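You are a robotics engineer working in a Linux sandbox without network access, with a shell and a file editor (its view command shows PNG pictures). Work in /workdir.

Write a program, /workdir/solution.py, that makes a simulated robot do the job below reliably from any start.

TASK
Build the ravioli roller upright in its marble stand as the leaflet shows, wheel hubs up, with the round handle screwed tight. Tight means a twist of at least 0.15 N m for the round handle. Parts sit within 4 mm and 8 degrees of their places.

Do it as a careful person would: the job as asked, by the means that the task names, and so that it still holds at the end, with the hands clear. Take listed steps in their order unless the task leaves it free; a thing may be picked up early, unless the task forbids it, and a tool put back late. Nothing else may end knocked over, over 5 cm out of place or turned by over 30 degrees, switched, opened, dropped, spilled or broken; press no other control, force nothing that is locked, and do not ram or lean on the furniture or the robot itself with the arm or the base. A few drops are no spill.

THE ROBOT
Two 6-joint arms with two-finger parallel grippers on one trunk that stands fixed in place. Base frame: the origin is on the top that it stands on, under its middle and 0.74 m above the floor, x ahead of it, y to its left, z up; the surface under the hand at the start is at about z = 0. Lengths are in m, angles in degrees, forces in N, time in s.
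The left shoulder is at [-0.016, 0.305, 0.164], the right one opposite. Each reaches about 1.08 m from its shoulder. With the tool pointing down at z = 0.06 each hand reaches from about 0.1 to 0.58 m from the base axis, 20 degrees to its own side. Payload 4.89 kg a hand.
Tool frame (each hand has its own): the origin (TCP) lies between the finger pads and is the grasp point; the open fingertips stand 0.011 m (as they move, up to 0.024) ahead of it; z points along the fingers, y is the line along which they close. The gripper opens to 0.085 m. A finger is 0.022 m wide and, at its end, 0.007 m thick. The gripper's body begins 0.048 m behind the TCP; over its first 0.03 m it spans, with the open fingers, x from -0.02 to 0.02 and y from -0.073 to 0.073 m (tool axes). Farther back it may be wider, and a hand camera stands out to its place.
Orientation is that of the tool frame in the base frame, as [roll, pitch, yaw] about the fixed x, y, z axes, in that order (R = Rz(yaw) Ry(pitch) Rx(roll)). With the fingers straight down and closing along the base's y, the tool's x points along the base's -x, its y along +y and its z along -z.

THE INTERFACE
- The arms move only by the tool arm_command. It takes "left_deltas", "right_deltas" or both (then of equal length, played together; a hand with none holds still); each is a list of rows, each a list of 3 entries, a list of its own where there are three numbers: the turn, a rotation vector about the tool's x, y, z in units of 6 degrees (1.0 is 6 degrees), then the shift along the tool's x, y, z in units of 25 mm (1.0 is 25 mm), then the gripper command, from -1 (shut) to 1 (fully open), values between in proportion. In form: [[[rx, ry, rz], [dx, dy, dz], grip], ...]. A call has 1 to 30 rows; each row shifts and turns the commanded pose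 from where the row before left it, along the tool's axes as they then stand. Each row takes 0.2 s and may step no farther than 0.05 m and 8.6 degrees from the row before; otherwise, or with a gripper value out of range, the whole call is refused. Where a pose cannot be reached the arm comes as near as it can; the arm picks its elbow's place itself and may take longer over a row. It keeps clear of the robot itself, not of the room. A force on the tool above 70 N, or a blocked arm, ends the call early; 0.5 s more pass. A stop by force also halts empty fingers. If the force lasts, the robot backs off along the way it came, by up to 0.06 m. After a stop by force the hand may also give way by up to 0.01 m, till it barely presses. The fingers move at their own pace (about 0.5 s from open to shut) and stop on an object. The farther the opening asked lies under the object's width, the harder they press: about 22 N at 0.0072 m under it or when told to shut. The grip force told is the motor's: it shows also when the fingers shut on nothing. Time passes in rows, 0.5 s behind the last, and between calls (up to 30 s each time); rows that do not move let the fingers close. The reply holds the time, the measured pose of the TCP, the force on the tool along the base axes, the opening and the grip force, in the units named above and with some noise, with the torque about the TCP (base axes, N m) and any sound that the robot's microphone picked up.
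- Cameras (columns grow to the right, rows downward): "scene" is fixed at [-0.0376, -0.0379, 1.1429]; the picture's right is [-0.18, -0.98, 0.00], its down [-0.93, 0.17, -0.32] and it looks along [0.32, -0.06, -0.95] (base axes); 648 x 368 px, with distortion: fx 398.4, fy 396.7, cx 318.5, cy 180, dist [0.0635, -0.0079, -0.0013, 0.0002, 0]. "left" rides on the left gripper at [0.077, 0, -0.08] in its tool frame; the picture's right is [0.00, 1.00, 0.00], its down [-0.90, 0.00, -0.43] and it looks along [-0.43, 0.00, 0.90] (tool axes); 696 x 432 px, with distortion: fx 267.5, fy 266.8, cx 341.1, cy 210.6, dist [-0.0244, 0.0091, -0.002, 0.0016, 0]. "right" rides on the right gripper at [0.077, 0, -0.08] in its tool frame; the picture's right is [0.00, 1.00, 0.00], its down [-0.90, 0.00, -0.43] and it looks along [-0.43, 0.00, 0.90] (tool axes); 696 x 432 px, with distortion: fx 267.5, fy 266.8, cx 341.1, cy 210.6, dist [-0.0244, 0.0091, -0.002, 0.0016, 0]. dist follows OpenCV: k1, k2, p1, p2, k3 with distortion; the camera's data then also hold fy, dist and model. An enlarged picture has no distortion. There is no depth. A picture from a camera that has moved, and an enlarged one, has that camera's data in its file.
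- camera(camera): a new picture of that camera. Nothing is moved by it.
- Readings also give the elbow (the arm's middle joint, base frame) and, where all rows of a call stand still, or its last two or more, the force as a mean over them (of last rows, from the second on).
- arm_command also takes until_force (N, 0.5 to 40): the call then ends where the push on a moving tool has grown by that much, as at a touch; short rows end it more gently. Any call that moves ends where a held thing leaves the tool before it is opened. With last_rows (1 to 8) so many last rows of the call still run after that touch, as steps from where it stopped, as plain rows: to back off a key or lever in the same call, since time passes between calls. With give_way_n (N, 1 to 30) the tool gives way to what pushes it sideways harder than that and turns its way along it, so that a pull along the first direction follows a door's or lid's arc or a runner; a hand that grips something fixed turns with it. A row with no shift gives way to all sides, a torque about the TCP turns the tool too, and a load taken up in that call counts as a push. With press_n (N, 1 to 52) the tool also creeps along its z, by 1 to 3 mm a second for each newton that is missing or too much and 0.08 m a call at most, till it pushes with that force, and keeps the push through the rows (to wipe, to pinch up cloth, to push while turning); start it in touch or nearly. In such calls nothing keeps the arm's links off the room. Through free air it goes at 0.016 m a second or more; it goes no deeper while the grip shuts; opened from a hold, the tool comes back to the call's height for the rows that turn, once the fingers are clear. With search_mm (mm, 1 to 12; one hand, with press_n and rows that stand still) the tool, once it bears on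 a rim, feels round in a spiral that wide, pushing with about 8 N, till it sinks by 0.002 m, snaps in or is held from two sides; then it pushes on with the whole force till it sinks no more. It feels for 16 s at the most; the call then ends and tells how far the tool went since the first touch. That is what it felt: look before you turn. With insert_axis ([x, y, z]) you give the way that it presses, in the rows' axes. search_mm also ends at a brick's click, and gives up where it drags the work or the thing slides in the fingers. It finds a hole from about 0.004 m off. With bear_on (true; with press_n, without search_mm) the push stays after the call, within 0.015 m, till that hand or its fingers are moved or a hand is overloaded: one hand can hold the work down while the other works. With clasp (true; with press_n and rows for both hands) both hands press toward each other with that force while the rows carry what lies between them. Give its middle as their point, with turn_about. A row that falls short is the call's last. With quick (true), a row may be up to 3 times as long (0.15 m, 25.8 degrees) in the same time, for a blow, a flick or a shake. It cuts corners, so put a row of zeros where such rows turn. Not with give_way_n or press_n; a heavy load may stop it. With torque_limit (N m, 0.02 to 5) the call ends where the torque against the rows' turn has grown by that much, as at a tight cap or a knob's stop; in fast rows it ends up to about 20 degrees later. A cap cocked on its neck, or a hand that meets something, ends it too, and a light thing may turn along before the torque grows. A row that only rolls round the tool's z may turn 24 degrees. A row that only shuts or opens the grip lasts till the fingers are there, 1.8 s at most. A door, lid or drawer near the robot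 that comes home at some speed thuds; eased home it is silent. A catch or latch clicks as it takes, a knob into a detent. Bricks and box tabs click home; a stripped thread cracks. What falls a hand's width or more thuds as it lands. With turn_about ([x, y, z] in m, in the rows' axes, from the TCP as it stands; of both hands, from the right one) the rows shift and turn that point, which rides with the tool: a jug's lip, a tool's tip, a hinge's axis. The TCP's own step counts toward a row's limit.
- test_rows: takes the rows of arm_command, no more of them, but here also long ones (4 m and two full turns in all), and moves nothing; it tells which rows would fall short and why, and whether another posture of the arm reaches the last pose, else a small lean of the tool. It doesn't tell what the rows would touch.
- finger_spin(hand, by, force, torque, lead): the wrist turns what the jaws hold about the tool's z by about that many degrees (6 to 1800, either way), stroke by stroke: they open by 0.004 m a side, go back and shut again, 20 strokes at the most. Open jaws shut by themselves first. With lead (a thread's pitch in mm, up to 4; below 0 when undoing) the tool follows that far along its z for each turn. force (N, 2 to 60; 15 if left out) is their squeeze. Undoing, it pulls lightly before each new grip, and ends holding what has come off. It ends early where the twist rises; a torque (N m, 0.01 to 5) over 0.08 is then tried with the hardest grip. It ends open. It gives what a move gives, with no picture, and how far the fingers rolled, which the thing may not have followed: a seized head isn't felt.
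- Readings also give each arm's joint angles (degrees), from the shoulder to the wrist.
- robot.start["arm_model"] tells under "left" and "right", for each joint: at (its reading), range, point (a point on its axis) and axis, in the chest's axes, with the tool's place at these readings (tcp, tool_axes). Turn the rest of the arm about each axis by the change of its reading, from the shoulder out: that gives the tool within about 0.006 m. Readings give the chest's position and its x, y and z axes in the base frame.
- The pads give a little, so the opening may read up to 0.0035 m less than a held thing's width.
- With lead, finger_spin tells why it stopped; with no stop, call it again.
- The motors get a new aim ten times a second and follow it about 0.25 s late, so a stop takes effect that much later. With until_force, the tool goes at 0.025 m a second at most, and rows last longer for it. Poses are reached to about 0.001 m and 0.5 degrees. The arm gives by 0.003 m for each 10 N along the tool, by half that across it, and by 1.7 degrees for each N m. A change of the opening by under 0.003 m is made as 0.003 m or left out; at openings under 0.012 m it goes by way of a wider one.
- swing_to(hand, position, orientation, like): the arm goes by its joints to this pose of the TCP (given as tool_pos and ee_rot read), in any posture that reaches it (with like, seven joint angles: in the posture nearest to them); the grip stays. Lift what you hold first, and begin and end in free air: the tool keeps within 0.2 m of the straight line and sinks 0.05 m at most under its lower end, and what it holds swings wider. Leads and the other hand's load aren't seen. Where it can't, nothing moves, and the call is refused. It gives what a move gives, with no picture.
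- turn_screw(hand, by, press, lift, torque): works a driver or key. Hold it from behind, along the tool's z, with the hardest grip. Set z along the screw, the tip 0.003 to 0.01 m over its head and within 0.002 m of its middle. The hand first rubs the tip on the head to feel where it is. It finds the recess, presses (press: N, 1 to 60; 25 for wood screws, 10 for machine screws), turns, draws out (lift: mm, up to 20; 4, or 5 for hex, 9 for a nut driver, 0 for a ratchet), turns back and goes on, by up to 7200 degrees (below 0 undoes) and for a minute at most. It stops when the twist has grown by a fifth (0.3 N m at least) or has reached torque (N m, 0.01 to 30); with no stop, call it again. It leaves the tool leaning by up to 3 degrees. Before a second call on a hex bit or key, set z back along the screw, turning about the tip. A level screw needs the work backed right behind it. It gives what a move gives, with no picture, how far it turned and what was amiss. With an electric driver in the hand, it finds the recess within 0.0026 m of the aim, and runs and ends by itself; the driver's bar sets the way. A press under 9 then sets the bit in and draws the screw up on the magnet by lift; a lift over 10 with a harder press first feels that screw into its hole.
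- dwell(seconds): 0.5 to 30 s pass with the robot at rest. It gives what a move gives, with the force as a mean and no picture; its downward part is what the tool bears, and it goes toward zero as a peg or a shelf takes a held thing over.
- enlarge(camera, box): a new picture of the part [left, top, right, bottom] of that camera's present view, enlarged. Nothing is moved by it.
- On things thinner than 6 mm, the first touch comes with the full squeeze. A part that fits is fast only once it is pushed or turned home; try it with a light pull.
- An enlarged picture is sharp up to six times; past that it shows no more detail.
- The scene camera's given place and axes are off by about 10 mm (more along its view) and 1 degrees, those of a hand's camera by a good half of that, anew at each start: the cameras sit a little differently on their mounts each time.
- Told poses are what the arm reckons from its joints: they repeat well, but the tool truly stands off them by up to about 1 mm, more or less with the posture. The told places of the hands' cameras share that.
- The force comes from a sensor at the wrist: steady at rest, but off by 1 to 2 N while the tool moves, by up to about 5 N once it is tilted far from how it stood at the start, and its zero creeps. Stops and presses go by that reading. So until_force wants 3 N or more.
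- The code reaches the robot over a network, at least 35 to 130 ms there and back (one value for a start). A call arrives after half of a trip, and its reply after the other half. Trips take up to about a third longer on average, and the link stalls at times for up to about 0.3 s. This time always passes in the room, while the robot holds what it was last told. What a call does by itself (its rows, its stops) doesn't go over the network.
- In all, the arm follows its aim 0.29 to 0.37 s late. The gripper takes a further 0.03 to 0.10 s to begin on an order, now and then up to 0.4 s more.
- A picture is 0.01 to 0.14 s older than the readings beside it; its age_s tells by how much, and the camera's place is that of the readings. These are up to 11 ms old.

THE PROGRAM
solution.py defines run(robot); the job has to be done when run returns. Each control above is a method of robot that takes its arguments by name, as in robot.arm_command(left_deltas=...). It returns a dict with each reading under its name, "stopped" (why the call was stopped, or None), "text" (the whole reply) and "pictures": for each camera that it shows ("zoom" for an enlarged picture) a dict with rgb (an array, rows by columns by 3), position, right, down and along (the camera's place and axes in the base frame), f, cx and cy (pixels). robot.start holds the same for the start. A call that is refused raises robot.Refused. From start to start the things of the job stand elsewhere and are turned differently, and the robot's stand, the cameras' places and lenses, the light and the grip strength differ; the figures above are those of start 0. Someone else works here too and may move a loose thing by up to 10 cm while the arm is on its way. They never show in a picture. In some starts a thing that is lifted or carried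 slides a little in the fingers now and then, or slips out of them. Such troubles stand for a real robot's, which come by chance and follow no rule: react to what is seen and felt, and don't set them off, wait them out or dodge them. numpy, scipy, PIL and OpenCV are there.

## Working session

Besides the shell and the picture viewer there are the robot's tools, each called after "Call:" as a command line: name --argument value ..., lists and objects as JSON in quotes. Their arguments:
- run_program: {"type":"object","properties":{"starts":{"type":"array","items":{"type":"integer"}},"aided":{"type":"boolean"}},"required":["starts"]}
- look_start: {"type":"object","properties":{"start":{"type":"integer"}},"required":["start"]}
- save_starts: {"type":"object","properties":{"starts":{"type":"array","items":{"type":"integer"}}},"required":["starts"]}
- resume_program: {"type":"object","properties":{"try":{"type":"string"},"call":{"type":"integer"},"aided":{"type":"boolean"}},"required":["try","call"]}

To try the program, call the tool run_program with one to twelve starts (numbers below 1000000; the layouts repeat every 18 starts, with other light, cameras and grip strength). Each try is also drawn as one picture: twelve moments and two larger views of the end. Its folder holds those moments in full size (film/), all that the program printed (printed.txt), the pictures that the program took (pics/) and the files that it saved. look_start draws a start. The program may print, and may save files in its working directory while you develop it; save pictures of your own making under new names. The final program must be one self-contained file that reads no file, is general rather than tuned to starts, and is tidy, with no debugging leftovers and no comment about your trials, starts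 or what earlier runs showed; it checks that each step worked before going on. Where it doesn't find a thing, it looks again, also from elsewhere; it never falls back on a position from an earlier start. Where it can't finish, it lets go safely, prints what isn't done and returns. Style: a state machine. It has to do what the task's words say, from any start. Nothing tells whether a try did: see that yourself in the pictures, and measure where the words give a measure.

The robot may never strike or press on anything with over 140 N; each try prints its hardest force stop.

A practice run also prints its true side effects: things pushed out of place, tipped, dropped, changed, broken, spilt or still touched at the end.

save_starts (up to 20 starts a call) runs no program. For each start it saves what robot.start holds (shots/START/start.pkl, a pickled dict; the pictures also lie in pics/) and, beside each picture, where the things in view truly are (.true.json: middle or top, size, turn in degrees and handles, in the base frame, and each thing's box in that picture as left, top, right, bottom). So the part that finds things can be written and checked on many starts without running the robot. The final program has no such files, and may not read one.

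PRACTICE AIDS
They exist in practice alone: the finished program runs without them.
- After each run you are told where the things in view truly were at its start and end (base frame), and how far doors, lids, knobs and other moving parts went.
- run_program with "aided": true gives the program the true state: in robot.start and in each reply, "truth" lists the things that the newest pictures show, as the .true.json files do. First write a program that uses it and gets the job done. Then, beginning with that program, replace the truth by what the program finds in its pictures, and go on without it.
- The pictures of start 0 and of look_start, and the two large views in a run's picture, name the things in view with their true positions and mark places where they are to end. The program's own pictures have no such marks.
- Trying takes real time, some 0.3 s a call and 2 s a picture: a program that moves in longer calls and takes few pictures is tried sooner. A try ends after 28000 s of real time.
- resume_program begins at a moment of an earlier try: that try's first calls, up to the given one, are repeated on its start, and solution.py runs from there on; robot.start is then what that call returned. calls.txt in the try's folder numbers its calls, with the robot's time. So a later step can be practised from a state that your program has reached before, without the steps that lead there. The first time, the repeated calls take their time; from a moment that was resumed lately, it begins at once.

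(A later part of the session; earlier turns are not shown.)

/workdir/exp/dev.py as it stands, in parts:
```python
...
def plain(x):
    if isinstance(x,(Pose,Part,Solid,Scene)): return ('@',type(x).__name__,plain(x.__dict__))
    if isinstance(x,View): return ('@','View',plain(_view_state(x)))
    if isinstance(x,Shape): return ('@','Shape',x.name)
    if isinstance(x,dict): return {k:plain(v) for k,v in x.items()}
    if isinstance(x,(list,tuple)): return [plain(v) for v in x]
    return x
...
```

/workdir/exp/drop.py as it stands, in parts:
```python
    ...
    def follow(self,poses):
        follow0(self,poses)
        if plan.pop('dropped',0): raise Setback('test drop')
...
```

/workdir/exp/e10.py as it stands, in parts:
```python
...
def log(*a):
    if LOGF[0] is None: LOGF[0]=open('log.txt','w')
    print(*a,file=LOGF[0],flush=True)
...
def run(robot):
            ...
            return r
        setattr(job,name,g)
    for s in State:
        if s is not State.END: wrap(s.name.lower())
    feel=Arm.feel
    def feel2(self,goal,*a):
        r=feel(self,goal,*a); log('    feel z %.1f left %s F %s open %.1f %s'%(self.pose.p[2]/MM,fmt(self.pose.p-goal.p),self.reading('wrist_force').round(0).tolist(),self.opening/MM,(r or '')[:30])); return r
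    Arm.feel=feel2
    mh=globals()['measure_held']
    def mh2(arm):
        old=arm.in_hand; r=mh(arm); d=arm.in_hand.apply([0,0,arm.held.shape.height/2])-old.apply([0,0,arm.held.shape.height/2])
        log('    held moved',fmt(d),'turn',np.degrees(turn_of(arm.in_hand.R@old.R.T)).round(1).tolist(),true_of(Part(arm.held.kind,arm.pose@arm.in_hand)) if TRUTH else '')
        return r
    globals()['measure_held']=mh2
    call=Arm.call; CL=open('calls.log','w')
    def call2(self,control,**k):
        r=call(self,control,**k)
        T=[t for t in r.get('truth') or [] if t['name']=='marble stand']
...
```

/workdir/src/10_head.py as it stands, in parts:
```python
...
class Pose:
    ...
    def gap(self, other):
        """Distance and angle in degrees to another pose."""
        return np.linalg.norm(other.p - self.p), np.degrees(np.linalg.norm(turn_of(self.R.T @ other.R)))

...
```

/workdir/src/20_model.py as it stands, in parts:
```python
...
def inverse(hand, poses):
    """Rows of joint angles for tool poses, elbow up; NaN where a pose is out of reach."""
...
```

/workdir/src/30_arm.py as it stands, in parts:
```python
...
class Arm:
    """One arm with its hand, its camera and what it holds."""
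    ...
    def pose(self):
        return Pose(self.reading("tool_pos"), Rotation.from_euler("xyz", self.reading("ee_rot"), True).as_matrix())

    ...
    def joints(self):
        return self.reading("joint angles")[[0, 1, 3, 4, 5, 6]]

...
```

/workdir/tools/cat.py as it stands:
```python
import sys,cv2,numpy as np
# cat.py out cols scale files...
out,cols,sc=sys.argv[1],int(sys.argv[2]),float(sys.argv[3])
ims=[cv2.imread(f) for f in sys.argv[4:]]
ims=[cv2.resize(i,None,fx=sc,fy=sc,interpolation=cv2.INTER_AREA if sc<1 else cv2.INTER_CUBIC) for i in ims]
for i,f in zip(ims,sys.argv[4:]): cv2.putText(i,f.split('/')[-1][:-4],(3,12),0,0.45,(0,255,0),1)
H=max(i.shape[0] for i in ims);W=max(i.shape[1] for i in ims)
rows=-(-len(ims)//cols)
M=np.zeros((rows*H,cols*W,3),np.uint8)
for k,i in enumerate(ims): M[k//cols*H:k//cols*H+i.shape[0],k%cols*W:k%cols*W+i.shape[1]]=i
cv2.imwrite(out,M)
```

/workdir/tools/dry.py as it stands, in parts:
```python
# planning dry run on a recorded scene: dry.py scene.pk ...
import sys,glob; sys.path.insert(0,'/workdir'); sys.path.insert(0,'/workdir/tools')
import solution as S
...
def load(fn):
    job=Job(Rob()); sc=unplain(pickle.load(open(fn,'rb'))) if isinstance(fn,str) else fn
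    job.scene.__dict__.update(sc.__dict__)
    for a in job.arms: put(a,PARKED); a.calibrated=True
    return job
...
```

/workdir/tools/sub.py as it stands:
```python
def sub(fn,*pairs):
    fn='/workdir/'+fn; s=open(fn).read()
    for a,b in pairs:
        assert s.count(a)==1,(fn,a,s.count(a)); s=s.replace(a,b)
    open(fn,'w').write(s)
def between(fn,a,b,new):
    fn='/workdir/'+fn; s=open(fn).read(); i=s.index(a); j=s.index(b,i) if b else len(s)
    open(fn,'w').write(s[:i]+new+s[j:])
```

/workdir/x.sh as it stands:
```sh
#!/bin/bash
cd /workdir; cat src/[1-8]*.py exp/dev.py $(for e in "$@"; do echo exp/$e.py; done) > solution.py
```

Call:
run_program --starts '[100,101,102,103,104,105,106,107,108,109,110,111]'

```text
start 100: the program ran to its end; ended at 845 s after 498 calls; force stops 0; side effects: none; picture: runs/031_start100/film.png
truly, at the start (base frame, m): marble stand middle [0.302, -0.005, 0.032], turned -178.0 degrees; axle middle [0.45, -0.17, 0.023], turned 84.0 degrees; fluted wheel middle [0.078, -0.065, 0.007], turned 175.0 degrees; long spacer middle [0.23, -0.253, 0.027], turned 69.0 degrees; fluted wheel middle [0.255, 0.161, 0.019], turned -73.0 degrees; short spacer middle [0.165, -0.248, 0.008], turned 46.0 degrees; fluted wheel middle [0.331, 0.118, 0.019], turned -56.0 degrees; short spacer middle [0.473, -0.012, 0.02], turned -101.0 degrees; fluted wheel middle [0.33, 0.204, 0.019], turned -39.0 degrees; long spacer middle [0.41, -0.07, 0.027], turned -61.0 degrees; fluted wheel middle [0.428, 0.095, 0.019], turned -5.0 degrees; round handle middle [0.267, -0.302, 0.025], turned 63.0 degrees; ravioli roller leaflet middle [0.63, 0.2, 0.133], turned -90.0 degrees; green t-shirt middle [0.633, -0.19, 0.032],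 its own corners (two of the hem, then the upper outer ends) [[0.554, -0.195, 0.001], [0.626, -0.186, 0.001], [0.682, -0.289, 0.001], [0.578, -0.114, 0.001]], the middle of its top edge [0.717, -0.213, 0.005], 21% lying open; red tea towel middle [0.46, -0.573, 0.02], its own corners [[0.569, -0.497, 0.001], [0.517, -0.596, 0.001], [0.513, -0.608, 0.013], [0.374, -0.535, 0.006]], 22% lying open; ravioli roller board middle [0.355, -0.05, 0.012], turned -90.0 degrees
truly, at the end (base frame, m): marble stand middle [0.302, -0.005, 0.032], turned -178.0 degrees; axle middle [0.302, -0.004, 0.144], turned -177.0 degrees; fluted wheel middle [0.302, -0.005, 0.203], turned -161.0 degrees; long spacer middle [0.302, -0.004, 0.124], turned 4.0 degrees; fluted wheel middle [0.303, -0.004, 0.102], turned -49.0 degrees; short spacer middle [0.302, -0.004, 0.16], turned 7.0 degrees; fluted wheel middle [0.302, -0.004, 0.174], turned -48.0 degrees; short spacer middle [0.302, -0.004, 0.189], turned -158.0 degrees; fluted wheel middle [0.302, -0.005, 0.145], turned -10.0 degrees; long spacer middle [0.302, -0.004, 0.225], turned -40.0 degrees; fluted wheel middle [0.302, -0.004, 0.246], turned 37.0 degrees; round handle middle [0.302, -0.004, 0.29], turned -112.0 degrees
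Setback: the short spacer did not go in
Setback: the left arm did not get where it was sent (stopped in row 5 (left hand): the held thing left the tool; the commanded pose is now the measured one)
The roller is built and tight.

start 101: the program ran to its end; ended at 834 s after 496 calls; force stops 0; side effects: none; picture: runs/031_start101/film.png
truly, at the start (base frame, m): marble stand middle [0.195, 0.05, 0.032], turned -90.0 degrees; axle middle [0.35, -0.07, 0.023], turned 83.0 degrees; fluted wheel middle [0.01, 0.187, 0.007], turned 152.0 degrees; long spacer middle [0.084, -0.044, 0.015], turned -116.0 degrees; short spacer middle [0.062, 0.075, 0.008], turned 49.0 degrees; fluted wheel middle [0.231, 0.218, 0.019], turned -56.0 degrees; short spacer middle [0.425, -0.077, 0.012], turned -85.0 degrees; fluted wheel middle [0.23, 0.304, 0.019], turned -39.0 degrees; long spacer middle [0.191, -0.157, 0.027], turned 126.0 degrees; fluted wheel middle [0.327, 0.099, 0.019], turned -100.0 degrees; round handle middle [0.074, -0.183, 0.013], turned -170.0 degrees; green t-shirt middle [0.533, -0.091, 0.032], its own corners (two of the hem, then the upper outer ends) [[0.454, -0.095, 0.001], [0.526, -0.087, 0.001], [0.582, -0.189, 0.001], [0.478, -0.014, 0.001]], the middle of its top edge [0.617, -0.113, 0.005], 21% lying open; ravioli roller leaflet middle [0.53, 0.3, 0.133], turned -90.0 degrees; ravioli roller board middle [0.255, 0.05, 0.012], turned -90.0 degrees; red tea towel middle [0.36, -0.473, 0.02], its own corners [[0.469, -0.397, 0.001], [0.416, -0.496, 0.001], [0.413, -0.508, 0.013], [0.273, -0.435, 0.006]], 22% lying open
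truly, at the end (base frame, m): marble stand middle [0.195, 0.05, 0.032], turned -90.0 degrees; axle middle [0.195, 0.05, 0.144], turned 179.0 degrees; fluted wheel middle [0.195, 0.05, 0.174], turned 174.0 degrees; long spacer middle [0.195, 0.05, 0.225], turned -105.0 degrees; fluted wheel middle [0.195, 0.05, 0.246], turned 39.0 degrees; fluted wheel middle [0.195, 0.05, 0.145], turned -35.0 degrees; short spacer middle [0.196, 0.049, 0.16], turned -77.0 degrees; fluted wheel middle [0.196, 0.05, 0.102], turned -12.0 degrees; long spacer middle [0.196, 0.05, 0.124], turned 85.0 degrees; fluted wheel middle [0.196, 0.05, 0.203], turned -101.0 degrees; round handle middle [0.195, 0.05, 0.29], turned 17.0 degrees
The roller is built and tight.

start 102: the program ran to its end; ended at 744 s after 462 calls; force stops 0; side effects: none; picture: runs/031_start102/film.png
truly, at the start (base frame, m): marble stand middle [0.195, 0.0, 0.032], turned -90.0 degrees; axle middle [0.35, -0.12, 0.023], turned 83.0 degrees; fluted wheel middle [0.035, 0.182, 0.007], turned 1.0 degrees; long spacer middle [0.128, -0.168, 0.027], turned -109.0 degrees; fluted wheel middle [0.155, 0.211, 0.019], turned -73.0 degrees; short spacer middle [0.081, -0.123, 0.012], turned 100.0 degrees; fluted wheel middle [0.345, 0.209, 0.019], turned -100.0 degrees; short spacer middle [0.312, -0.028, 0.02], turned -171.0 degrees; fluted wheel middle [0.23, 0.254, 0.019], turned -39.0 degrees; long spacer middle [0.402, -0.069, 0.027], turned 161.0 degrees; fluted wheel middle [0.33, 0.082, 0.019], turned -53.0 degrees; round handle middle [0.083, -0.207, 0.019], turned 115.0 degrees; green t-shirt middle [0.533, -0.141, 0.032], its own corners (two of the hem, then the upper outer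 ends) [[0.454, -0.145, 0.001], [0.526, -0.137, 0.001], [0.582, -0.239, 0.001], [0.478, -0.064, 0.001]], the middle of its top edge [0.617, -0.163, 0.005], 21% lying open; ravioli roller leaflet middle [0.523, 0.227, 0.133], turned -91.0 degrees; ravioli roller board middle [0.255, 0.0, 0.012], turned -90.0 degrees; red tea towel middle [0.36, -0.523, 0.02], its own corners [[0.469, -0.447, 0.001], [0.416, -0.546, 0.001], [0.413, -0.558, 0.013], [0.273, -0.485, 0.006]], 22% lying open
truly, at the end (base frame, m): marble stand middle [0.195, 0.0, 0.032], turned -90.0 degrees; fluted wheel middle [0.196, 0.0, 0.203], turned 37.0 degrees; fluted wheel middle [0.195, 0.0, 0.145], turned -17.0 degrees; fluted wheel middle [0.195, 0.0, 0.174], turned -55.0 degrees; fluted wheel middle [0.195, 0.0, 0.102], turned -5.0 degrees; long spacer middle [0.196, 0.0, 0.225], turned -138.0 degrees; fluted wheel middle [0.196, 0.0, 0.246], turned -53.0 degrees; round handle middle [0.195, 0.0, 0.29], turned -89.0 degrees
Setback: the left arm did not get where it was sent (None)
Setback: the left arm did not get where it was sent (None)
Setback: the left arm did not get where it was sent (None)
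Setback: the left arm did not get where it was sent (None)
The roller is built and tight.

start 103: the program ran to its end; ended at 690 s after 421 calls; force stops 0; side effects: none; picture: runs/031_start103/film.png
truly, at the start (base frame, m): marble stand middle [0.245, -0.1, 0.032], turned -90.0 degrees; axle middle [0.4, -0.22, 0.023], turned 83.0 degrees; fluted wheel middle [0.205, 0.025, 0.019], turned -90.0 degrees; long spacer middle [0.125, -0.06, 0.015], turned 0.0 degrees; fluted wheel middle [0.188, 0.154, 0.019], turned 133.0 degrees; short spacer middle [0.217, -0.25, 0.02], turned -175.0 degrees; fluted wheel middle [0.281, 0.068, 0.019], turned -56.0 degrees; short spacer middle [0.362, -0.271, 0.02], turned -88.0 degrees; fluted wheel middle [0.374, 0.131, 0.019], turned -65.0 degrees; long spacer middle [0.344, -0.116, 0.027], turned 81.0 degrees; fluted wheel middle [0.375, 0.018, 0.019], turned 168.0 degrees; round handle middle [0.31, -0.355, 0.047], turned -90.0 degrees; ravioli roller leaflet middle [0.58, 0.15, 0.133], turned -90.0 degrees; green t-shirt middle [0.583, -0.241, 0.032], its own corners (two of the hem, then the upper outer ends) [[0.504, -0.245, 0.001], [0.576, -0.237, 0.001], [0.632, -0.339, 0.001], [0.528, -0.164, 0.001]], the middle of its top edge [0.667, -0.263, 0.005], 21% lying open; red tea towel middle [0.41, -0.623, 0.02], its own corners [[0.519, -0.547, 0.001], [0.466, -0.646, 0.001], [0.463, -0.658, 0.013], [0.323, -0.585, 0.006]], 22% lying open; ravioli roller board middle [0.305, -0.1, 0.012], turned -90.0 degrees
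truly, at the end (base frame, m): marble stand middle [0.245, -0.1, 0.032], turned -90.0 degrees; axle middle [0.245, -0.1, 0.144], turned 180.0 degrees; fluted wheel middle [0.245, -0.099, 0.174], turned -90.0 degrees; long spacer middle [0.244, -0.1, 0.124], turned -8.0 degrees; fluted wheel middle [0.245, -0.099, 0.102], turned -177.0 degrees; short spacer middle [0.245, -0.1, 0.16], turned 165.0 degrees; fluted wheel middle [0.245, -0.099, 0.145], turned -56.0 degrees; short spacer middle [0.245, -0.099, 0.189], turned -67.0 degrees; fluted wheel middle [0.245, -0.099, 0.203], turned -16.0 degrees; long spacer middle [0.244, -0.099, 0.225], turned 113.0 degrees; fluted wheel middle [0.245, -0.099, 0.246], turned -141.0 degrees; round handle middle [0.245, -0.1, 0.289], turned -90.0 degrees
The roller is built and tight.

start 104: the program ran to its end; ended at 782 s after 470 calls; force stops 0; side effects: none; picture: runs/031_start104/film.png
truly, at the start (base frame, m): marble stand middle [0.195, -0.05, 0.032], turned -90.0 degrees; axle middle [0.35, -0.17, 0.023], turned 83.0 degrees; fluted wheel middle [0.112, 0.093, 0.019], turned 103.0 degrees; long spacer middle [0.061, -0.217, 0.015], turned 129.0 degrees; fluted wheel middle [0.101, 0.206, 0.018], turned -157.0 degrees; short spacer middle [0.119, -0.217, 0.02], turned 115.0 degrees; fluted wheel middle [0.22, 0.179, 0.019], turned 118.0 degrees; short spacer middle [0.397, -0.014, 0.02], turned -8.0 degrees; fluted wheel middle [0.334, 0.181, 0.019], turned -80.0 degrees; long spacer middle [0.245, -0.262, 0.027], turned 77.0 degrees; fluted wheel middle [0.359, 0.093, 0.019], turned 122.0 degrees; round handle middle [0.153, -0.293, 0.025], turned 69.0 degrees; ravioli roller leaflet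 middle [0.53, 0.2, 0.133], turned -90.0 degrees; red tea towel middle [0.36, -0.573, 0.02], its own corners [[0.469, -0.497, 0.001], [0.417, -0.596, 0.001], [0.413, -0.608, 0.013], [0.274, -0.535, 0.006]], 22% lying open; green t-shirt middle [0.533, -0.19, 0.032], its own corners (two of the hem, then the upper outer ends) [[0.454, -0.195, 0.001], [0.526, -0.186, 0.001], [0.582, -0.289, 0.001], [0.478, -0.114, 0.001]], the middle of its top edge [0.617, -0.213, 0.005], 21% lying open; ravioli roller board middle [0.255, -0.05, 0.012], turned -90.0 degrees
truly, at the end (base frame, m): marble stand middle [0.195, -0.05, 0.032], turned -90.0 degrees; axle middle [0.195, -0.05, 0.144], turned -179.0 degrees; fluted wheel middle [0.195, -0.05, 0.145], turned 114.0 degrees; long spacer middle [0.195, -0.049, 0.225], turned 108.0 degrees; fluted wheel middle [0.195, -0.049, 0.246], turned -109.0 degrees; fluted wheel middle [0.196, -0.05, 0.102], turned 168.0 degrees; short spacer middle [0.195, -0.049, 0.189], turned -88.0 degrees; fluted wheel middle [0.195, -0.05, 0.174], turned 11.0 degrees; fluted wheel middle [0.195, -0.049, 0.203], turned 153.0 degrees; round handle middle [0.195, -0.05, 0.289], turned 115.0 degrees
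Setback: the round handle is not where it was
The roller is built and tight.

start 105: the program ran to its end; ended at 795 s after 450 calls; force stops 0; side effects: none; picture: runs/031_start105/film.png
truly, at the start (base frame, m): marble stand middle [0.245, 0.0, 0.032], turned -90.0 degrees; axle middle [0.4, -0.12, 0.023], turned 83.0 degrees; long spacer middle [0.136, -0.03, 0.015], turned 63.0 degrees; fluted wheel middle [0.157, 0.237, 0.019], turned -117.0 degrees; short spacer middle [0.211, -0.119, 0.02], turned 68.0 degrees; fluted wheel middle [0.341, 0.158, 0.019], turned 46.0 degrees; short spacer middle [0.354, -0.011, 0.02], turned -85.0 degrees; fluted wheel middle [0.28, 0.254, 0.019], turned -39.0 degrees; long spacer middle [0.35, -0.165, 0.027], turned 60.0 degrees; fluted wheel middle [0.421, 0.067, 0.019], turned 34.0 degrees; round handle middle [0.167, -0.214, 0.025], turned 59.0 degrees; ravioli roller leaflet middle [0.577, 0.246, 0.133], turned -90.0 degrees; green t-shirt middle [0.583, -0.141, 0.032], its own corners (two of the hem, then the upper outer ends) [[0.504, -0.145, 0.001], [0.576, -0.137, 0.001], [0.632, -0.239, 0.001], [0.528, -0.064, 0.001]], the middle of its top edge [0.667, -0.163, 0.005], 21% lying open; red tea towel middle [0.41, -0.523, 0.02], its own corners [[0.519, -0.447, 0.001], [0.466, -0.546, 0.001], [0.463, -0.558, 0.013], [0.323, -0.485, 0.006]], 22% lying open; ravioli roller board middle [0.305, 0.0, 0.012], turned -90.0 degrees
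truly, at the end (base frame, m): marble stand middle [0.245, 0.0, 0.032], turned -90.0 degrees; fluted wheel middle [0.245, 0.0, 0.203], turned 56.0 degrees; long spacer middle [0.245, 0.0, 0.225], turned 84.0 degrees; fluted wheel middle [0.246, 0.0, 0.174], turned 27.0 degrees; fluted wheel middle [0.245, 0.0, 0.246], turned 66.0 degrees; round handle middle [0.245, 0.0, 0.29], turned -38.0 degrees
The roller is built and tight.

start 106: the program ran to its end; ended at 787 s after 459 calls; force stops 0; side effects: none; picture: runs/031_start106/film.png
truly, at the start (base frame, m): marble stand middle [0.316, 0.057, 0.032], turned 117.0 degrees; axle middle [0.45, -0.12, 0.023], turned 86.0 degrees; long spacer middle [0.283, -0.091, 0.027], turned 92.0 degrees; fluted wheel middle [0.255, 0.211, 0.019], turned -73.0 degrees; fluted wheel middle [0.445, 0.209, 0.019], turned -179.0 degrees; short spacer middle [0.328, -0.069, 0.02], turned 18.0 degrees; fluted wheel middle [0.33, 0.254, 0.019], turned -39.0 degrees; long spacer middle [0.379, -0.136, 0.027], turned 92.0 degrees; fluted wheel middle [0.461, 0.099, 0.019], turned -172.0 degrees; round handle middle [0.338, -0.233, 0.025], turned 176.0 degrees; ravioli roller leaflet middle [0.622, 0.214, 0.133], turned -91.0 degrees; green t-shirt middle [0.633, -0.141, 0.032], its own corners (two of the hem, then the upper outer ends) [[0.554, -0.145, 0.001], [0.626, -0.137, 0.001], [0.682, -0.239, 0.001], [0.578, -0.064, 0.001]], the middle of its top edge [0.717, -0.163, 0.005], 21% lying open
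truly, at the end (base frame, m): marble stand middle [0.316, 0.057, 0.032], turned 117.0 degrees; axle middle [0.316, 0.056, 0.144], turned -152.0 degrees; fluted wheel middle [0.316, 0.057, 0.102], turned -31.0 degrees; long spacer middle [0.317, 0.056, 0.225], turned 70.0 degrees; fluted wheel middle [0.316, 0.056, 0.174], turned -54.0 degrees; short spacer middle [0.316, 0.057, 0.189], turned -30.0 degrees; fluted wheel middle [0.317, 0.056, 0.203], turned -146.0 degrees; short spacer middle [0.316, 0.056, 0.16], turned 10.0 degrees; fluted wheel middle [0.316, 0.057, 0.145], turned -5.0 degrees; long spacer middle [0.316, 0.056, 0.124], turned 58.0 degrees; fluted wheel middle [0.316, 0.056, 0.246], turned -163.0 degrees; round handle middle [0.316, 0.056, 0.289], turned 5.0 degrees
The roller is built and tight.

start 107: the program ran to its end; ended at 793 s after 468 calls; force stops 0; side effects: none; picture: runs/031_start107/film.png
truly, at the start (base frame, m): marble stand middle [0.195, -0.05, 0.032], turned -90.0 degrees; axle middle [0.35, -0.17, 0.023], turned 83.0 degrees; fluted wheel middle [0.133, 0.108, 0.019], turned 127.0 degrees; fluted wheel middle [0.13, 0.198, 0.019], turned 68.0 degrees; fluted wheel middle [0.231, 0.118, 0.019], turned -56.0 degrees; short spacer middle [0.279, -0.25, 0.02], turned -152.0 degrees; fluted wheel middle [0.357, 0.187, 0.019], turned -89.0 degrees; long spacer middle [0.261, -0.163, 0.027], turned -112.0 degrees; fluted wheel middle [0.313, 0.031, 0.019], turned -180.0 degrees; round handle middle [0.29, -0.304, 0.025], turned -117.0 degrees; ravioli roller leaflet middle [0.525, 0.199, 0.133], turned -91.0 degrees; green t-shirt middle [0.533, -0.19, 0.032], its own corners (two of the hem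, then the upper outer ends) [[0.454, -0.195, 0.001], [0.526, -0.186, 0.001], [0.582, -0.289, 0.001], [0.478, -0.114, 0.001]], the middle of its top edge [0.617, -0.213, 0.005], 21% lying open; red tea towel middle [0.36, -0.573, 0.02], its own corners [[0.469, -0.497, 0.001], [0.417, -0.596, 0.001], [0.413, -0.608, 0.013], [0.274, -0.535, 0.006]], 22% lying open; ravioli roller board middle [0.255, -0.05, 0.012], turned -90.0 degrees
truly, at the end (base frame, m): marble stand middle [0.195, -0.05, 0.032], turned -90.0 degrees; axle middle [0.195, -0.05, 0.144], turned -180.0 degrees; fluted wheel middle [0.195, -0.05, 0.174], turned 148.0 degrees; long spacer middle [0.195, -0.05, 0.225], turned -118.0 degrees; fluted wheel middle [0.195, -0.049, 0.102], turned 121.0 degrees; fluted wheel middle [0.195, -0.05, 0.145], turned -15.0 degrees; fluted wheel middle [0.195, -0.049, 0.203], turned -28.0 degrees; fluted wheel middle [0.195, -0.049, 0.246], turned -168.0 degrees; round handle middle [0.195, -0.05, 0.29], turned 82.0 degrees
The roller is built and tight.

start 108: the program ran to its end; ended at 822 s after 503 calls; force stops 0; side effects: none; picture: runs/031_start108/film.png
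truly, at the start (base frame, m): marble stand middle [0.245, -0.1, 0.032], turned -90.0 degrees; axle middle [0.4, -0.22, 0.023], turned 83.0 degrees; fluted wheel middle [0.089, -0.125, 0.007], turned -3.0 degrees; long spacer middle [0.12, -0.242, 0.012], turned 95.0 degrees; fluted wheel middle [0.17, 0.123, 0.019], turned 64.0 degrees; short spacer middle [0.184, -0.217, 0.02], turned -36.0 degrees; fluted wheel middle [0.281, 0.068, 0.019], turned -56.0 degrees; short spacer middle [0.445, -0.077, 0.02], turned -111.0 degrees; fluted wheel middle [0.386, 0.148, 0.019], turned 70.0 degrees; long spacer middle [0.439, -0.159, 0.027], turned 17.0 degrees; fluted wheel middle [0.406, 0.051, 0.019], turned 107.0 degrees; ravioli roller leaflet middle [0.573, 0.179, 0.133], turned -92.0 degrees; ravioli roller board middle [0.305, -0.1, 0.012], turned -90.0 degrees; green t-shirt middle [0.583, -0.24, 0.032], its own corners (two of the hem, then the upper outer ends) [[0.504, -0.245, 0.001], [0.576, -0.236, 0.001], [0.632, -0.339, 0.001], [0.528, -0.164, 0.001]], the middle of its top edge [0.667, -0.263, 0.005], 21% lying open; red tea towel middle [0.41, -0.623, 0.02], its own corners [[0.519, -0.547, 0.001], [0.467, -0.646, 0.001], [0.463, -0.658, 0.013], [0.324, -0.585, 0.006]], 22% lying open
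truly, at the end (base frame, m): marble stand middle [0.245, -0.1, 0.032], turned -90.0 degrees; axle middle [0.245, -0.1, 0.144], turned -180.0 degrees; fluted wheel middle [0.245, -0.1, 0.174], turned 28.0 degrees; long spacer middle [0.245, -0.1, 0.225], turned -52.0 degrees; fluted wheel middle [0.246, -0.1, 0.102], turned 120.0 degrees; fluted wheel middle [0.245, -0.1, 0.145], turned -60.0 degrees; short spacer middle [0.246, -0.1, 0.189], turned 156.0 degrees; fluted wheel middle [0.245, -0.1, 0.246], turned 131.0 degrees; long spacer middle [0.245, -0.101, 0.124], turned -53.0 degrees; fluted wheel middle [0.245, -0.1, 0.203], turned -179.0 degrees; round handle middle [0.245, -0.1, 0.289], turned -5.0 degrees
The roller is built and tight.

start 109: the program ran to its end; ended at 784 s after 443 calls; force stops 0; side effects: none; picture: runs/031_start109/film.png
truly, at the start (base frame, m): marble stand middle [0.295, 0.05, 0.032], turned -90.0 degrees; axle middle [0.45, -0.07, 0.023], turned 83.0 degrees; fluted wheel middle [0.201, 0.192, 0.017], turned -75.0 degrees; long spacer middle [0.222, -0.082, 0.027], turned -16.0 degrees; fluted wheel middle [0.235, 0.307, 0.019], turned 32.0 degrees; short spacer middle [0.187, -0.031, 0.008], turned 179.0 degrees; fluted wheel middle [0.331, 0.218, 0.019], turned -56.0 degrees; short spacer middle [0.514, -0.098, 0.012], turned -90.0 degrees; fluted wheel middle [0.33, 0.304, 0.019], turned -39.0 degrees; long spacer middle [0.29, -0.177, 0.027], turned 151.0 degrees; fluted wheel middle [0.437, 0.239, 0.019], turned -70.0 degrees; round handle middle [0.36, -0.205, 0.047], turned -90.0 degrees; ravioli roller leaflet middle [0.63, 0.3, 0.133], turned -90.0 degrees; green t-shirt middle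 [0.633, -0.091, 0.032], its own corners (two of the hem, then the upper outer ends) [[0.554, -0.095, 0.001], [0.626, -0.087, 0.001], [0.682, -0.189, 0.001], [0.578, -0.014, 0.001]], the middle of its top edge [0.717, -0.113, 0.005], 21% lying open; red tea towel middle [0.46, -0.473, 0.02], its own corners [[0.569, -0.397, 0.001], [0.516, -0.496, 0.001], [0.513, -0.508, 0.013], [0.373, -0.435, 0.006]], 22% lying open; ravioli roller board middle [0.355, 0.05, 0.012], turned -90.0 degrees
truly, at the end (base frame, m): marble stand middle [0.295, 0.05, 0.032], turned -90.0 degrees; axle middle [0.295, 0.05, 0.144], turned -180.0 degrees; fluted wheel middle [0.295, 0.05, 0.246], turned -30.0 degrees; long spacer middle [0.295, 0.051, 0.225], turned -15.0 degrees; fluted wheel middle [0.295, 0.05, 0.102], turned 86.0 degrees; short spacer middle [0.295, 0.05, 0.189], turned -150.0 degrees; fluted wheel middle [0.294, 0.05, 0.174], turned -35.0 degrees; short spacer middle [0.295, 0.05, 0.16], turned -131.0 degrees; fluted wheel middle [0.295, 0.05, 0.145], turned -18.0 degrees; long spacer middle [0.295, 0.05, 0.124], turned 82.0 degrees; fluted wheel middle [0.295, 0.051, 0.203], turned -49.0 degrees; round handle middle [0.295, 0.05, 0.29], turned -45.0 degrees
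The roller is built and tight.

start 110: the program ran to its end; ended at 777 s after 449 calls; force stops 0; side effects: none; picture: runs/031_start110/film.png
truly, at the start (base frame, m): marble stand middle [0.27, 0.021, 0.032], turned 74.0 degrees; axle middle [0.406, -0.119, 0.023], turned 84.0 degrees; fluted wheel middle [0.15, -0.168, 0.015], turned 119.0 degrees; long spacer middle [0.115, -0.026, 0.015], turned 36.0 degrees; fluted wheel middle [0.16, 0.238, 0.017], turned 86.0 degrees; short spacer middle [0.126, -0.087, 0.008], turned -77.0 degrees; fluted wheel middle [0.388, 0.162, 0.019], turned -134.0 degrees; short spacer middle [0.314, -0.109, 0.02], turned 69.0 degrees; fluted wheel middle [0.292, 0.257, 0.019], turned -40.0 degrees; long spacer middle [0.359, -0.104, 0.027], turned -16.0 degrees; fluted wheel middle [0.413, 0.06, 0.019], turned -17.0 degrees; round handle middle [0.25, -0.242, 0.025], turned 37.0 degrees; ravioli roller leaflet middle [0.58, 0.25, 0.133], turned -90.0 degrees; green t-shirt middle [0.583, -0.141, 0.032], its own corners (two of the hem, then the upper outer ends) [[0.504, -0.145, 0.001], [0.576, -0.137, 0.001], [0.632, -0.239, 0.001], [0.528, -0.064, 0.001]], the middle of its top edge [0.667, -0.163, 0.005], 21% lying open; ravioli roller board middle [0.313, 0.003, 0.012], turned -91.0 degrees
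truly, at the end (base frame, m): marble stand middle [0.27, 0.021, 0.032], turned 74.0 degrees; axle middle [0.271, 0.021, 0.144], turned -106.0 degrees; fluted wheel middle [0.271, 0.021, 0.174], turned 87.0 degrees; long spacer middle [0.271, 0.021, 0.225], turned 63.0 degrees; fluted wheel middle [0.27, 0.021, 0.246], turned 119.0 degrees; fluted wheel middle [0.271, 0.021, 0.145], turned -177.0 degrees; fluted wheel middle [0.27, 0.021, 0.102], turned -11.0 degrees; long spacer middle [0.27, 0.021, 0.124], turned -12.0 degrees; fluted wheel middle [0.27, 0.021, 0.203], turned 20.0 degrees; round handle middle [0.271, 0.021, 0.29], turned 109.0 degrees
The roller is built and tight.

start 111: the program ran to its end; ended at 707 s after 447 calls; force stops 0; side effects: none; picture: runs/031_start111/film.png
truly, at the start (base frame, m): marble stand middle [0.245, 0.0, 0.032], turned -90.0 degrees; axle middle [0.4, -0.12, 0.023], turned 83.0 degrees; fluted wheel middle [0.126, -0.084, 0.007], turned 98.0 degrees; long spacer middle [0.12, 0.073, 0.015], turned -177.0 degrees; fluted wheel middle [0.152, 0.215, 0.018], turned -19.0 degrees; short spacer middle [0.178, -0.167, 0.02], turned -32.0 degrees; fluted wheel middle [0.304, 0.152, 0.019], turned -146.0 degrees; short spacer middle [0.446, 0.079, 0.02], turned -59.0 degrees; fluted wheel middle [0.28, 0.254, 0.019], turned -39.0 degrees; long spacer middle [0.375, 0.103, 0.027], turned -162.0 degrees; fluted wheel middle [0.406, 0.197, 0.019], turned -75.0 degrees; round handle middle [0.225, -0.225, 0.025], turned 87.0 degrees; green t-shirt middle [0.583, -0.141, 0.032], its own corners (two of the hem, then the upper outer ends) [[0.504, -0.145, 0.001], [0.576, -0.137, 0.001], [0.632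, -0.239, 0.001], [0.528, -0.064, 0.001]], the middle of its top edge [0.667, -0.163, 0.005], 21% lying open; ravioli roller leaflet middle [0.58, 0.25, 0.133], turned -90.0 degrees; ravioli roller board middle [0.305, 0.0, 0.012], turned -90.0 degrees
truly, at the end (base frame, m): marble stand middle [0.245, 0.0, 0.032], turned -90.0 degrees; axle middle [0.245, 0.0, 0.144], turned 180.0 degrees; fluted wheel middle [0.246, 0.0, 0.203], turned 111.0 degrees; long spacer middle [0.245, 0.001, 0.225], turned 174.0 degrees; fluted wheel middle [0.245, 0.001, 0.246], turned 11.0 degrees; fluted wheel middle [0.246, 0.0, 0.145], turned -126.0 degrees; short spacer middle [0.246, 0.0, 0.189], turned -141.0 degrees; fluted wheel middle [0.245, 0.0, 0.102], turned -5.0 degrees; long spacer middle [0.246, 0.0, 0.124], turned -152.0 degrees; fluted wheel middle [0.246, 0.001, 0.174], turned -31.0 degrees; round handle middle [0.245, 0.0, 0.29], turned -53.0 degrees
The roller is built and tight.
```

```bash
cd /workdir; ls runs/031_start102 runs/031_start102/film; head -30 runs/031_start102/calls.txt | cut -c1-220; ls runs/031_start102/pics | wc -l
```

```text
runs/031_start102:
calls.txt
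film
film.png
pics
printed.txt
solution.py

runs/031_start102/film:
00_0s.png
01_28s.png
02_66s.png
03_92s.png
04_116s.png
05_165s.png
06_214s.png
07_296s.png
08_370s.png
09_464s.png
10_683s.png
11_744s.png
1 1.1 s arm_command
2 2.4 s arm_command
3 3.9 s arm_command
4 5.0 s arm_command
5 8.9 s arm_command
6 11.4 s arm_command
7 12.3 s arm_command
8 12.3 s enlarge
9 16.5 s arm_command
10 20.2 s arm_command
11 21.1 s arm_command
12 21.1 s enlarge
13 22.1 s arm_command
14 26.0 s arm_command
15 26.9 s arm_command
16 27.7 s arm_command
17 27.8 s enlarge
18 31.6 s arm_command
19 32.5 s arm_command
20 32.6 s enlarge
21 34.9 s arm_command
22 35.8 s arm_command
23 35.9 s enlarge
24 40.4 s arm_command
25 41.3 s arm_command
26 41.4 s enlarge
27 45.0 s arm_command
28 45.9 s arm_command
29 46.0 s enlarge
30 51.6 s arm_command
174
```

View /workdir/runs/031_start102/film.png

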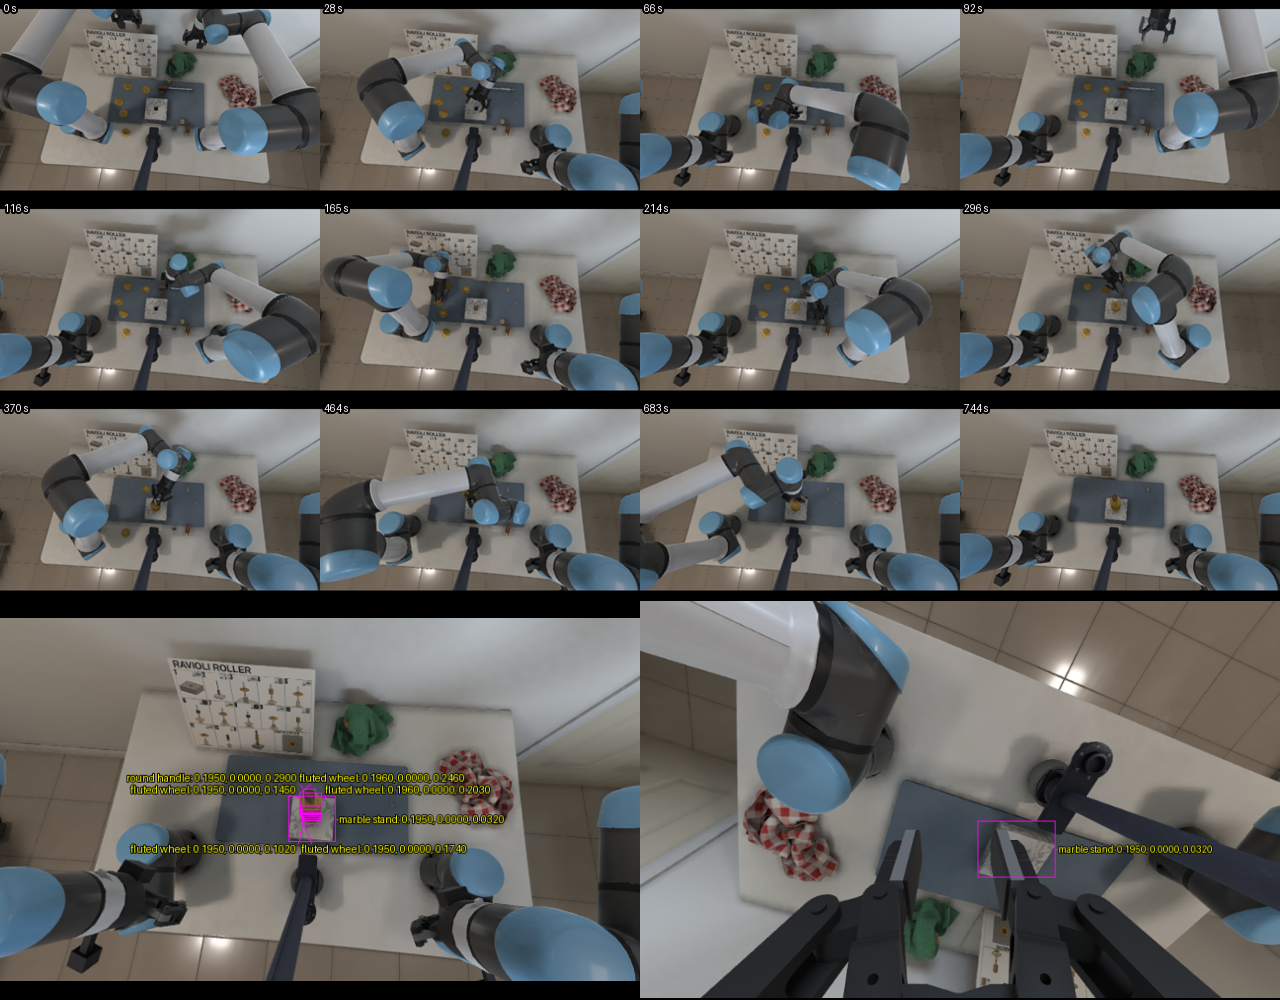

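```bash
cd /workdir; python3 tools/cat.py v/a.png 6 0.45 $(for d in runs/031_*; do ls $d/pics/*.png | tail -1; done); python3 - <<'EOF'
import sys; sys.path.insert(0,'/workdir/tools')
from sub import *
sub('exp/e10.py',("    mh=globals()['measure_held']\n","""    follow=Arm.follow
    def follow2(self,poses):
        q0=self.joints
        try: follow(self,poses)
        except Setback:
            log('    follow: from',q0.tolist(),'at',self.joints.tolist(),'aim',inverse(self.hand,poses[-1:]).round(1).tolist(),'gap',self.pose.gap(poses[-1]),len(poses),'other',self.other.joints.tolist(),self.readings['text'][:400].replace('\\n',' | '))
            pickle.dump(plain(dict(poses=poses,q0=q0,q=self.joints,hand=self.hand,text=self.readings['text'])),open('rec/%03d_follow_%d.pk'%(NLOG[0],rd['time_s']),'wb')); raise
    Arm.follow=follow2
    mh=globals()['measure_held']
"""))
EOF
./x.sh e10
```

```text
(no output)
```

View /workdir/v/a.png

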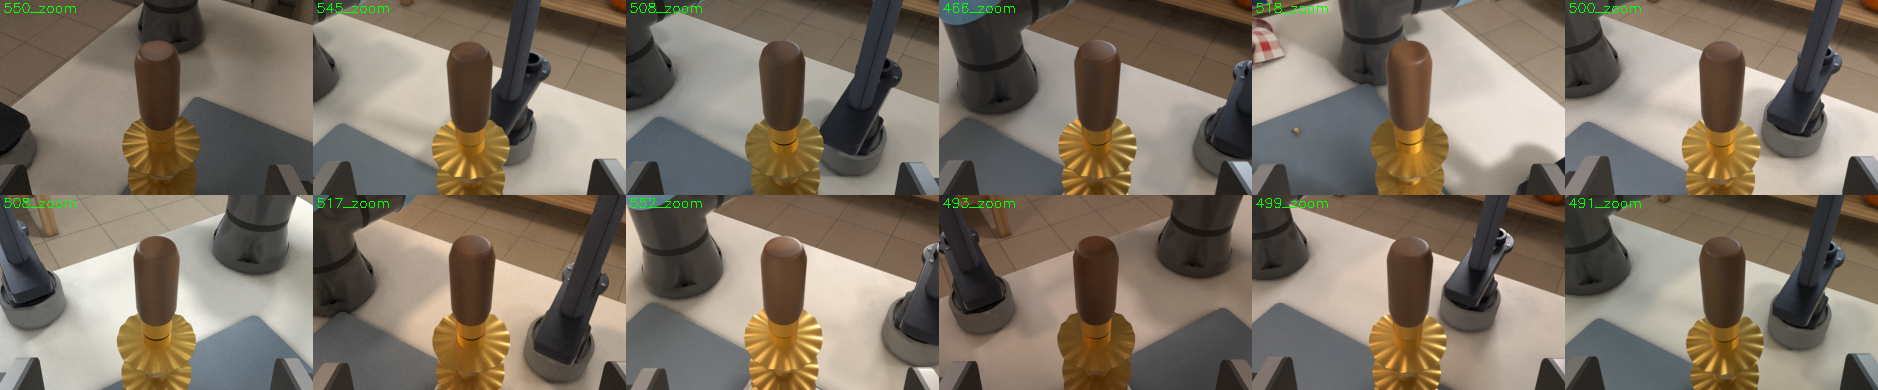

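```bash
cd /workdir; python3 - <<'EOF'
import json,glob,numpy as np
for f in sorted(glob.glob('runs/031_start102/pics/*.json')):
    J=json.load(open(f)); print(f.split('/')[-1][:-5],np.round(J['position'],2).tolist(),end='; ')
EOF
```

```text
000_left [0.49, 0.17, 0.4]; 000_right [0.45, -0.19, 0.35]; 000_scene [0.0, -0.05, 1.01]; 009_zoom [0.22, 0.1, 0.5]; 014_zoom [0.2, 0.0, 0.25]; 021_zoom [0.2, 0.0, 0.25]; 024_zoom [0.2, 0.0, 0.25]; 028_zoom [0.17, 0.07, 0.28]; 032_zoom [0.27, 0.04, 0.28]; 036_zoom [0.27, 0.01, 0.28]; 041_zoom [0.19, -0.0, 0.25]; 046_zoom [0.19, -0.0, 0.25]; 050_zoom [0.19, 0.0, 0.25]; 053_zoom [0.15, 0.06, 0.28]; 057_zoom [0.16, 0.07, 0.28]; 061_zoom [0.27, -0.02, 0.28]; 065_zoom [0.42, -0.16, 0.5]; 066_zoom [0.42, -0.16, 0.5]; 067_zoom [0.42, -0.16, 0.5]; 068_zoom [0.42, -0.16, 0.5]; 069_zoom [0.42, -0.16, 0.5]; 070_zoom [0.42, -0.16, 0.5]; 072_zoom [0.42, -0.16, 0.5]; 073_zoom [0.42, -0.16, 0.5]; 074_zoom [0.42, -0.16, 0.5]; 075_zoom [0.42, -0.16, 0.5]; 077_zoom [0.42, -0.16, 0.5]; 078_zoom [0.42, -0.16, 0.5]; 079_zoom [0.42, -0.16, 0.5]; 080_zoom [0.42, -0.16, 0.5]; 084_zoom [0.22, 0.1, 0.5]; 085_zoom [0.22, 0.1, 0.5]; 090_zoom [0.35, -0.15, 0.17]; 091_zoom [0.35, -0.15, 0.17]; 108_zoom [0.2, 0.08, 0.22]; 109_zoom [0.2, 0.08, 0.22]; 121_zoom [0.19, 0.14, 0.2]; 128_zoom [0.34, 0.23, 0.23]; 131_zoom [0.26, 0.25, 0.21]; 132_zoom [0.26, 0.25, 0.21]; 148_zoom [0.18, -0.0, 0.43]; 149_zoom [0.18, -0.0, 0.43]; 165_zoom [0.15, -0.15, 0.21]; 166_zoom [0.15, -0.15, 0.21]; 181_zoom [0.18, 0.0, 0.43]; 182_zoom [0.18, 0.0, 0.43]; 198_zoom [0.24, 0.14, 0.23]; 202_zoom [0.18, 0.19, 0.21]; 203_zoom [0.18, 0.19, 0.21]; 218_zoom [0.18, 0.0, 0.43]; 219_zoom [0.18, 0.0, 0.43]; 235_zoom [0.33, -0.0, 0.21]; 236_zoom [0.33, -0.0, 0.21]; 253_zoom [0.19, -0.01, 0.42]; 254_zoom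 [0.19, -0.01, 0.42]; 270_zoom [0.38, 0.1, 0.23]; 273_zoom [0.35, 0.18, 0.21]; 274_zoom [0.35, 0.18, 0.21]; 290_zoom [0.18, 0.01, 0.43]; 291_zoom [0.18, 0.01, 0.43]; 305_zoom [-0.07, -0.17, 0.1]; 306_zoom [-0.07, -0.17, 0.1]; 322_zoom [0.2, 0.01, 0.42]; 325_zoom [0.2, 0.02, 0.42]; 326_zoom [0.2, 0.02, 0.42]; 341_zoom [-0.07, 0.19, 0.22]; 344_zoom [0.01, 0.17, 0.2]; 345_zoom [0.01, 0.17, 0.2]; 371_zoom [0.2, 0.01, 0.43]; 372_zoom [0.2, 0.01, 0.43]; 386_zoom [0.39, -0.09, 0.21]; 387_zoom [0.39, -0.09, 0.21]; 402_zoom [0.19, 0.01, 0.43]; 403_zoom [0.19, 0.01, 0.43]; 418_zoom [0.4, -0.01, 0.23]; 421_zoom [0.35, 0.06, 0.21]; 422_zoom [0.35, 0.06, 0.21]; 438_zoom [0.19, 0.01, 0.43]; 439_zoom [0.19, 0.01, 0.43]; 451_zoom [0.2, -0.22, 0.14]; 452_zoom [0.2, -0.22, 0.14]; 466_zoom [0.34, 0.14, 0.22]; 476_zoom [0.24, 0.19, 0.22]; 477_zoom [0.24, 0.19, 0.22]; 491_zoom [0.17, 0.03, 0.43]; 492_zoom [0.17, 0.03, 0.43]; 508_zoom [0.32, 0.07, 0.43]; 
```

Call:
run_program --starts '[102,100]' --aided true

```text
start 102: the program ran to its end; ended at 733 s after 456 calls; force stops 0; side effects: none; picture: runs/032_start102/film.png
truly, at the start (base frame, m): marble stand middle [0.195, 0.0, 0.032], turned -90.0 degrees; axle middle [0.35, -0.12, 0.023], turned 83.0 degrees; fluted wheel middle [0.035, 0.182, 0.007], turned 1.0 degrees; long spacer middle [0.128, -0.168, 0.027], turned -109.0 degrees; fluted wheel middle [0.155, 0.211, 0.019], turned -73.0 degrees; short spacer middle [0.081, -0.123, 0.012], turned 100.0 degrees; fluted wheel middle [0.345, 0.209, 0.019], turned -100.0 degrees; short spacer middle [0.312, -0.028, 0.02], turned -171.0 degrees; fluted wheel middle [0.23, 0.254, 0.019], turned -39.0 degrees; long spacer middle [0.402, -0.069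, 0.027], turned 161.0 degrees; fluted wheel middle [0.33, 0.082, 0.019], turned -53.0 degrees; round handle middle [0.083, -0.207, 0.019], turned 115.0 degrees; green t-shirt middle [0.533, -0.141, 0.032], its own corners (two of the hem, then the upper outer ends) [[0.454, -0.145, 0.001], [0.526, -0.137, 0.001], [0.582, -0.239, 0.001], [0.478, -0.064, 0.001]], the middle of its top edge [0.617, -0.163, 0.005], 21% lying open; ravioli roller leaflet middle [0.523, 0.227, 0.133], turned -91.0 degrees; ravioli roller board middle [0.255, 0.0, 0.012], turned -90.0 degrees; red tea towel middle [0.36, -0.523, 0.02], its own corners [[0.469, -0.447, 0.001], [0.416, -0.546, 0.001], [0.413, -0.558, 0.013], [0.273, -0.485, 0.006]], 22% lying open
truly, at the end (base frame, m): marble stand middle [0.195, 0.0, 0.032], turned -90.0 degrees; fluted wheel middle [0.195, 0.0, 0.246], turned 48.0 degrees; fluted wheel middle [0.194, 0.0, 0.145], turned -14.0 degrees; fluted wheel middle [0.195, 0.0, 0.174], turned -50.0 degrees; fluted wheel middle [0.195, 0.0, 0.102], turned -13.0 degrees; long spacer middle [0.194, 0.0, 0.225], turned -126.0 degrees; fluted wheel middle [0.195, 0.0, 0.203], turned -51.0 degrees; round handle middle [0.195, 0.0, 0.29], turned -109.0 degrees
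The roller is built and tight.

start 100: the program ran to its end; ended at 837 s after 495 calls; force stops 0; side effects: none; picture: runs/032_start100/film.png
truly, at the start (base frame, m): marble stand middle [0.302, -0.005, 0.032], turned -178.0 degrees; axle middle [0.45, -0.17, 0.023], turned 84.0 degrees; fluted wheel middle [0.078, -0.065, 0.007], turned 175.0 degrees; long spacer middle [0.23, -0.253, 0.027], turned 69.0 degrees; fluted wheel middle [0.255, 0.161, 0.019], turned -73.0 degrees; short spacer middle [0.165, -0.248, 0.008], turned 46.0 degrees; fluted wheel middle [0.331, 0.118, 0.019], turned -56.0 degrees; short spacer middle [0.473, -0.012, 0.02], turned -101.0 degrees; fluted wheel middle [0.33, 0.204, 0.019], turned -39.0 degrees; long spacer middle [0.41, -0.07, 0.027], turned -61.0 degrees; fluted wheel middle [0.428, 0.095, 0.019], turned -5.0 degrees; round handle middle [0.267, -0.302, 0.025], turned 63.0 degrees; ravioli roller leaflet middle [0.63, 0.2, 0.133], turned -90.0 degrees; green t-shirt middle [0.633, -0.19, 0.032], its own corners (two of the hem, then the upper outer ends) [[0.554, -0.195, 0.001], [0.626, -0.186, 0.001], [0.682, -0.289, 0.001], [0.578, -0.114, 0.001]], the middle of its top edge [0.717, -0.213, 0.005], 21% lying open; red tea towel middle [0.46, -0.573, 0.02], its own corners [[0.569, -0.497, 0.001], [0.517, -0.596, 0.001], [0.513, -0.608, 0.013], [0.374, -0.535, 0.006]], 22% lying open; ravioli roller board middle [0.355, -0.05, 0.012], turned -90.0 degrees
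truly, at the end (base frame, m): marble stand middle [0.302, -0.005, 0.032], turned -178.0 degrees; axle middle [0.302, -0.005, 0.144], turned -178.0 degrees; fluted wheel middle [0.303, -0.006, 0.203], turned -162.0 degrees; long spacer middle [0.303, -0.005, 0.124], turned 3.0 degrees; fluted wheel middle [0.302, -0.005, 0.102], turned -48.0 degrees; short spacer middle [0.303, -0.005, 0.16], turned -21.0 degrees; fluted wheel middle [0.303, -0.005, 0.174], turned -47.0 degrees; short spacer middle [0.302, -0.005, 0.189], turned -162.0 degrees; fluted wheel middle [0.303, -0.005, 0.145], turned -7.0 degrees; long spacer middle [0.303, -0.006, 0.225], turned -43.0 degrees; fluted wheel middle [0.302, -0.006, 0.246], turned 31.0 degrees; round handle middle [0.302, -0.005, 0.29], turned 38.0 degrees
Setback: the left arm did not get where it was sent (stopped in row 6 (left hand): the held thing left the tool; the commanded pose is now the measured one)
The roller is built and tight.
```

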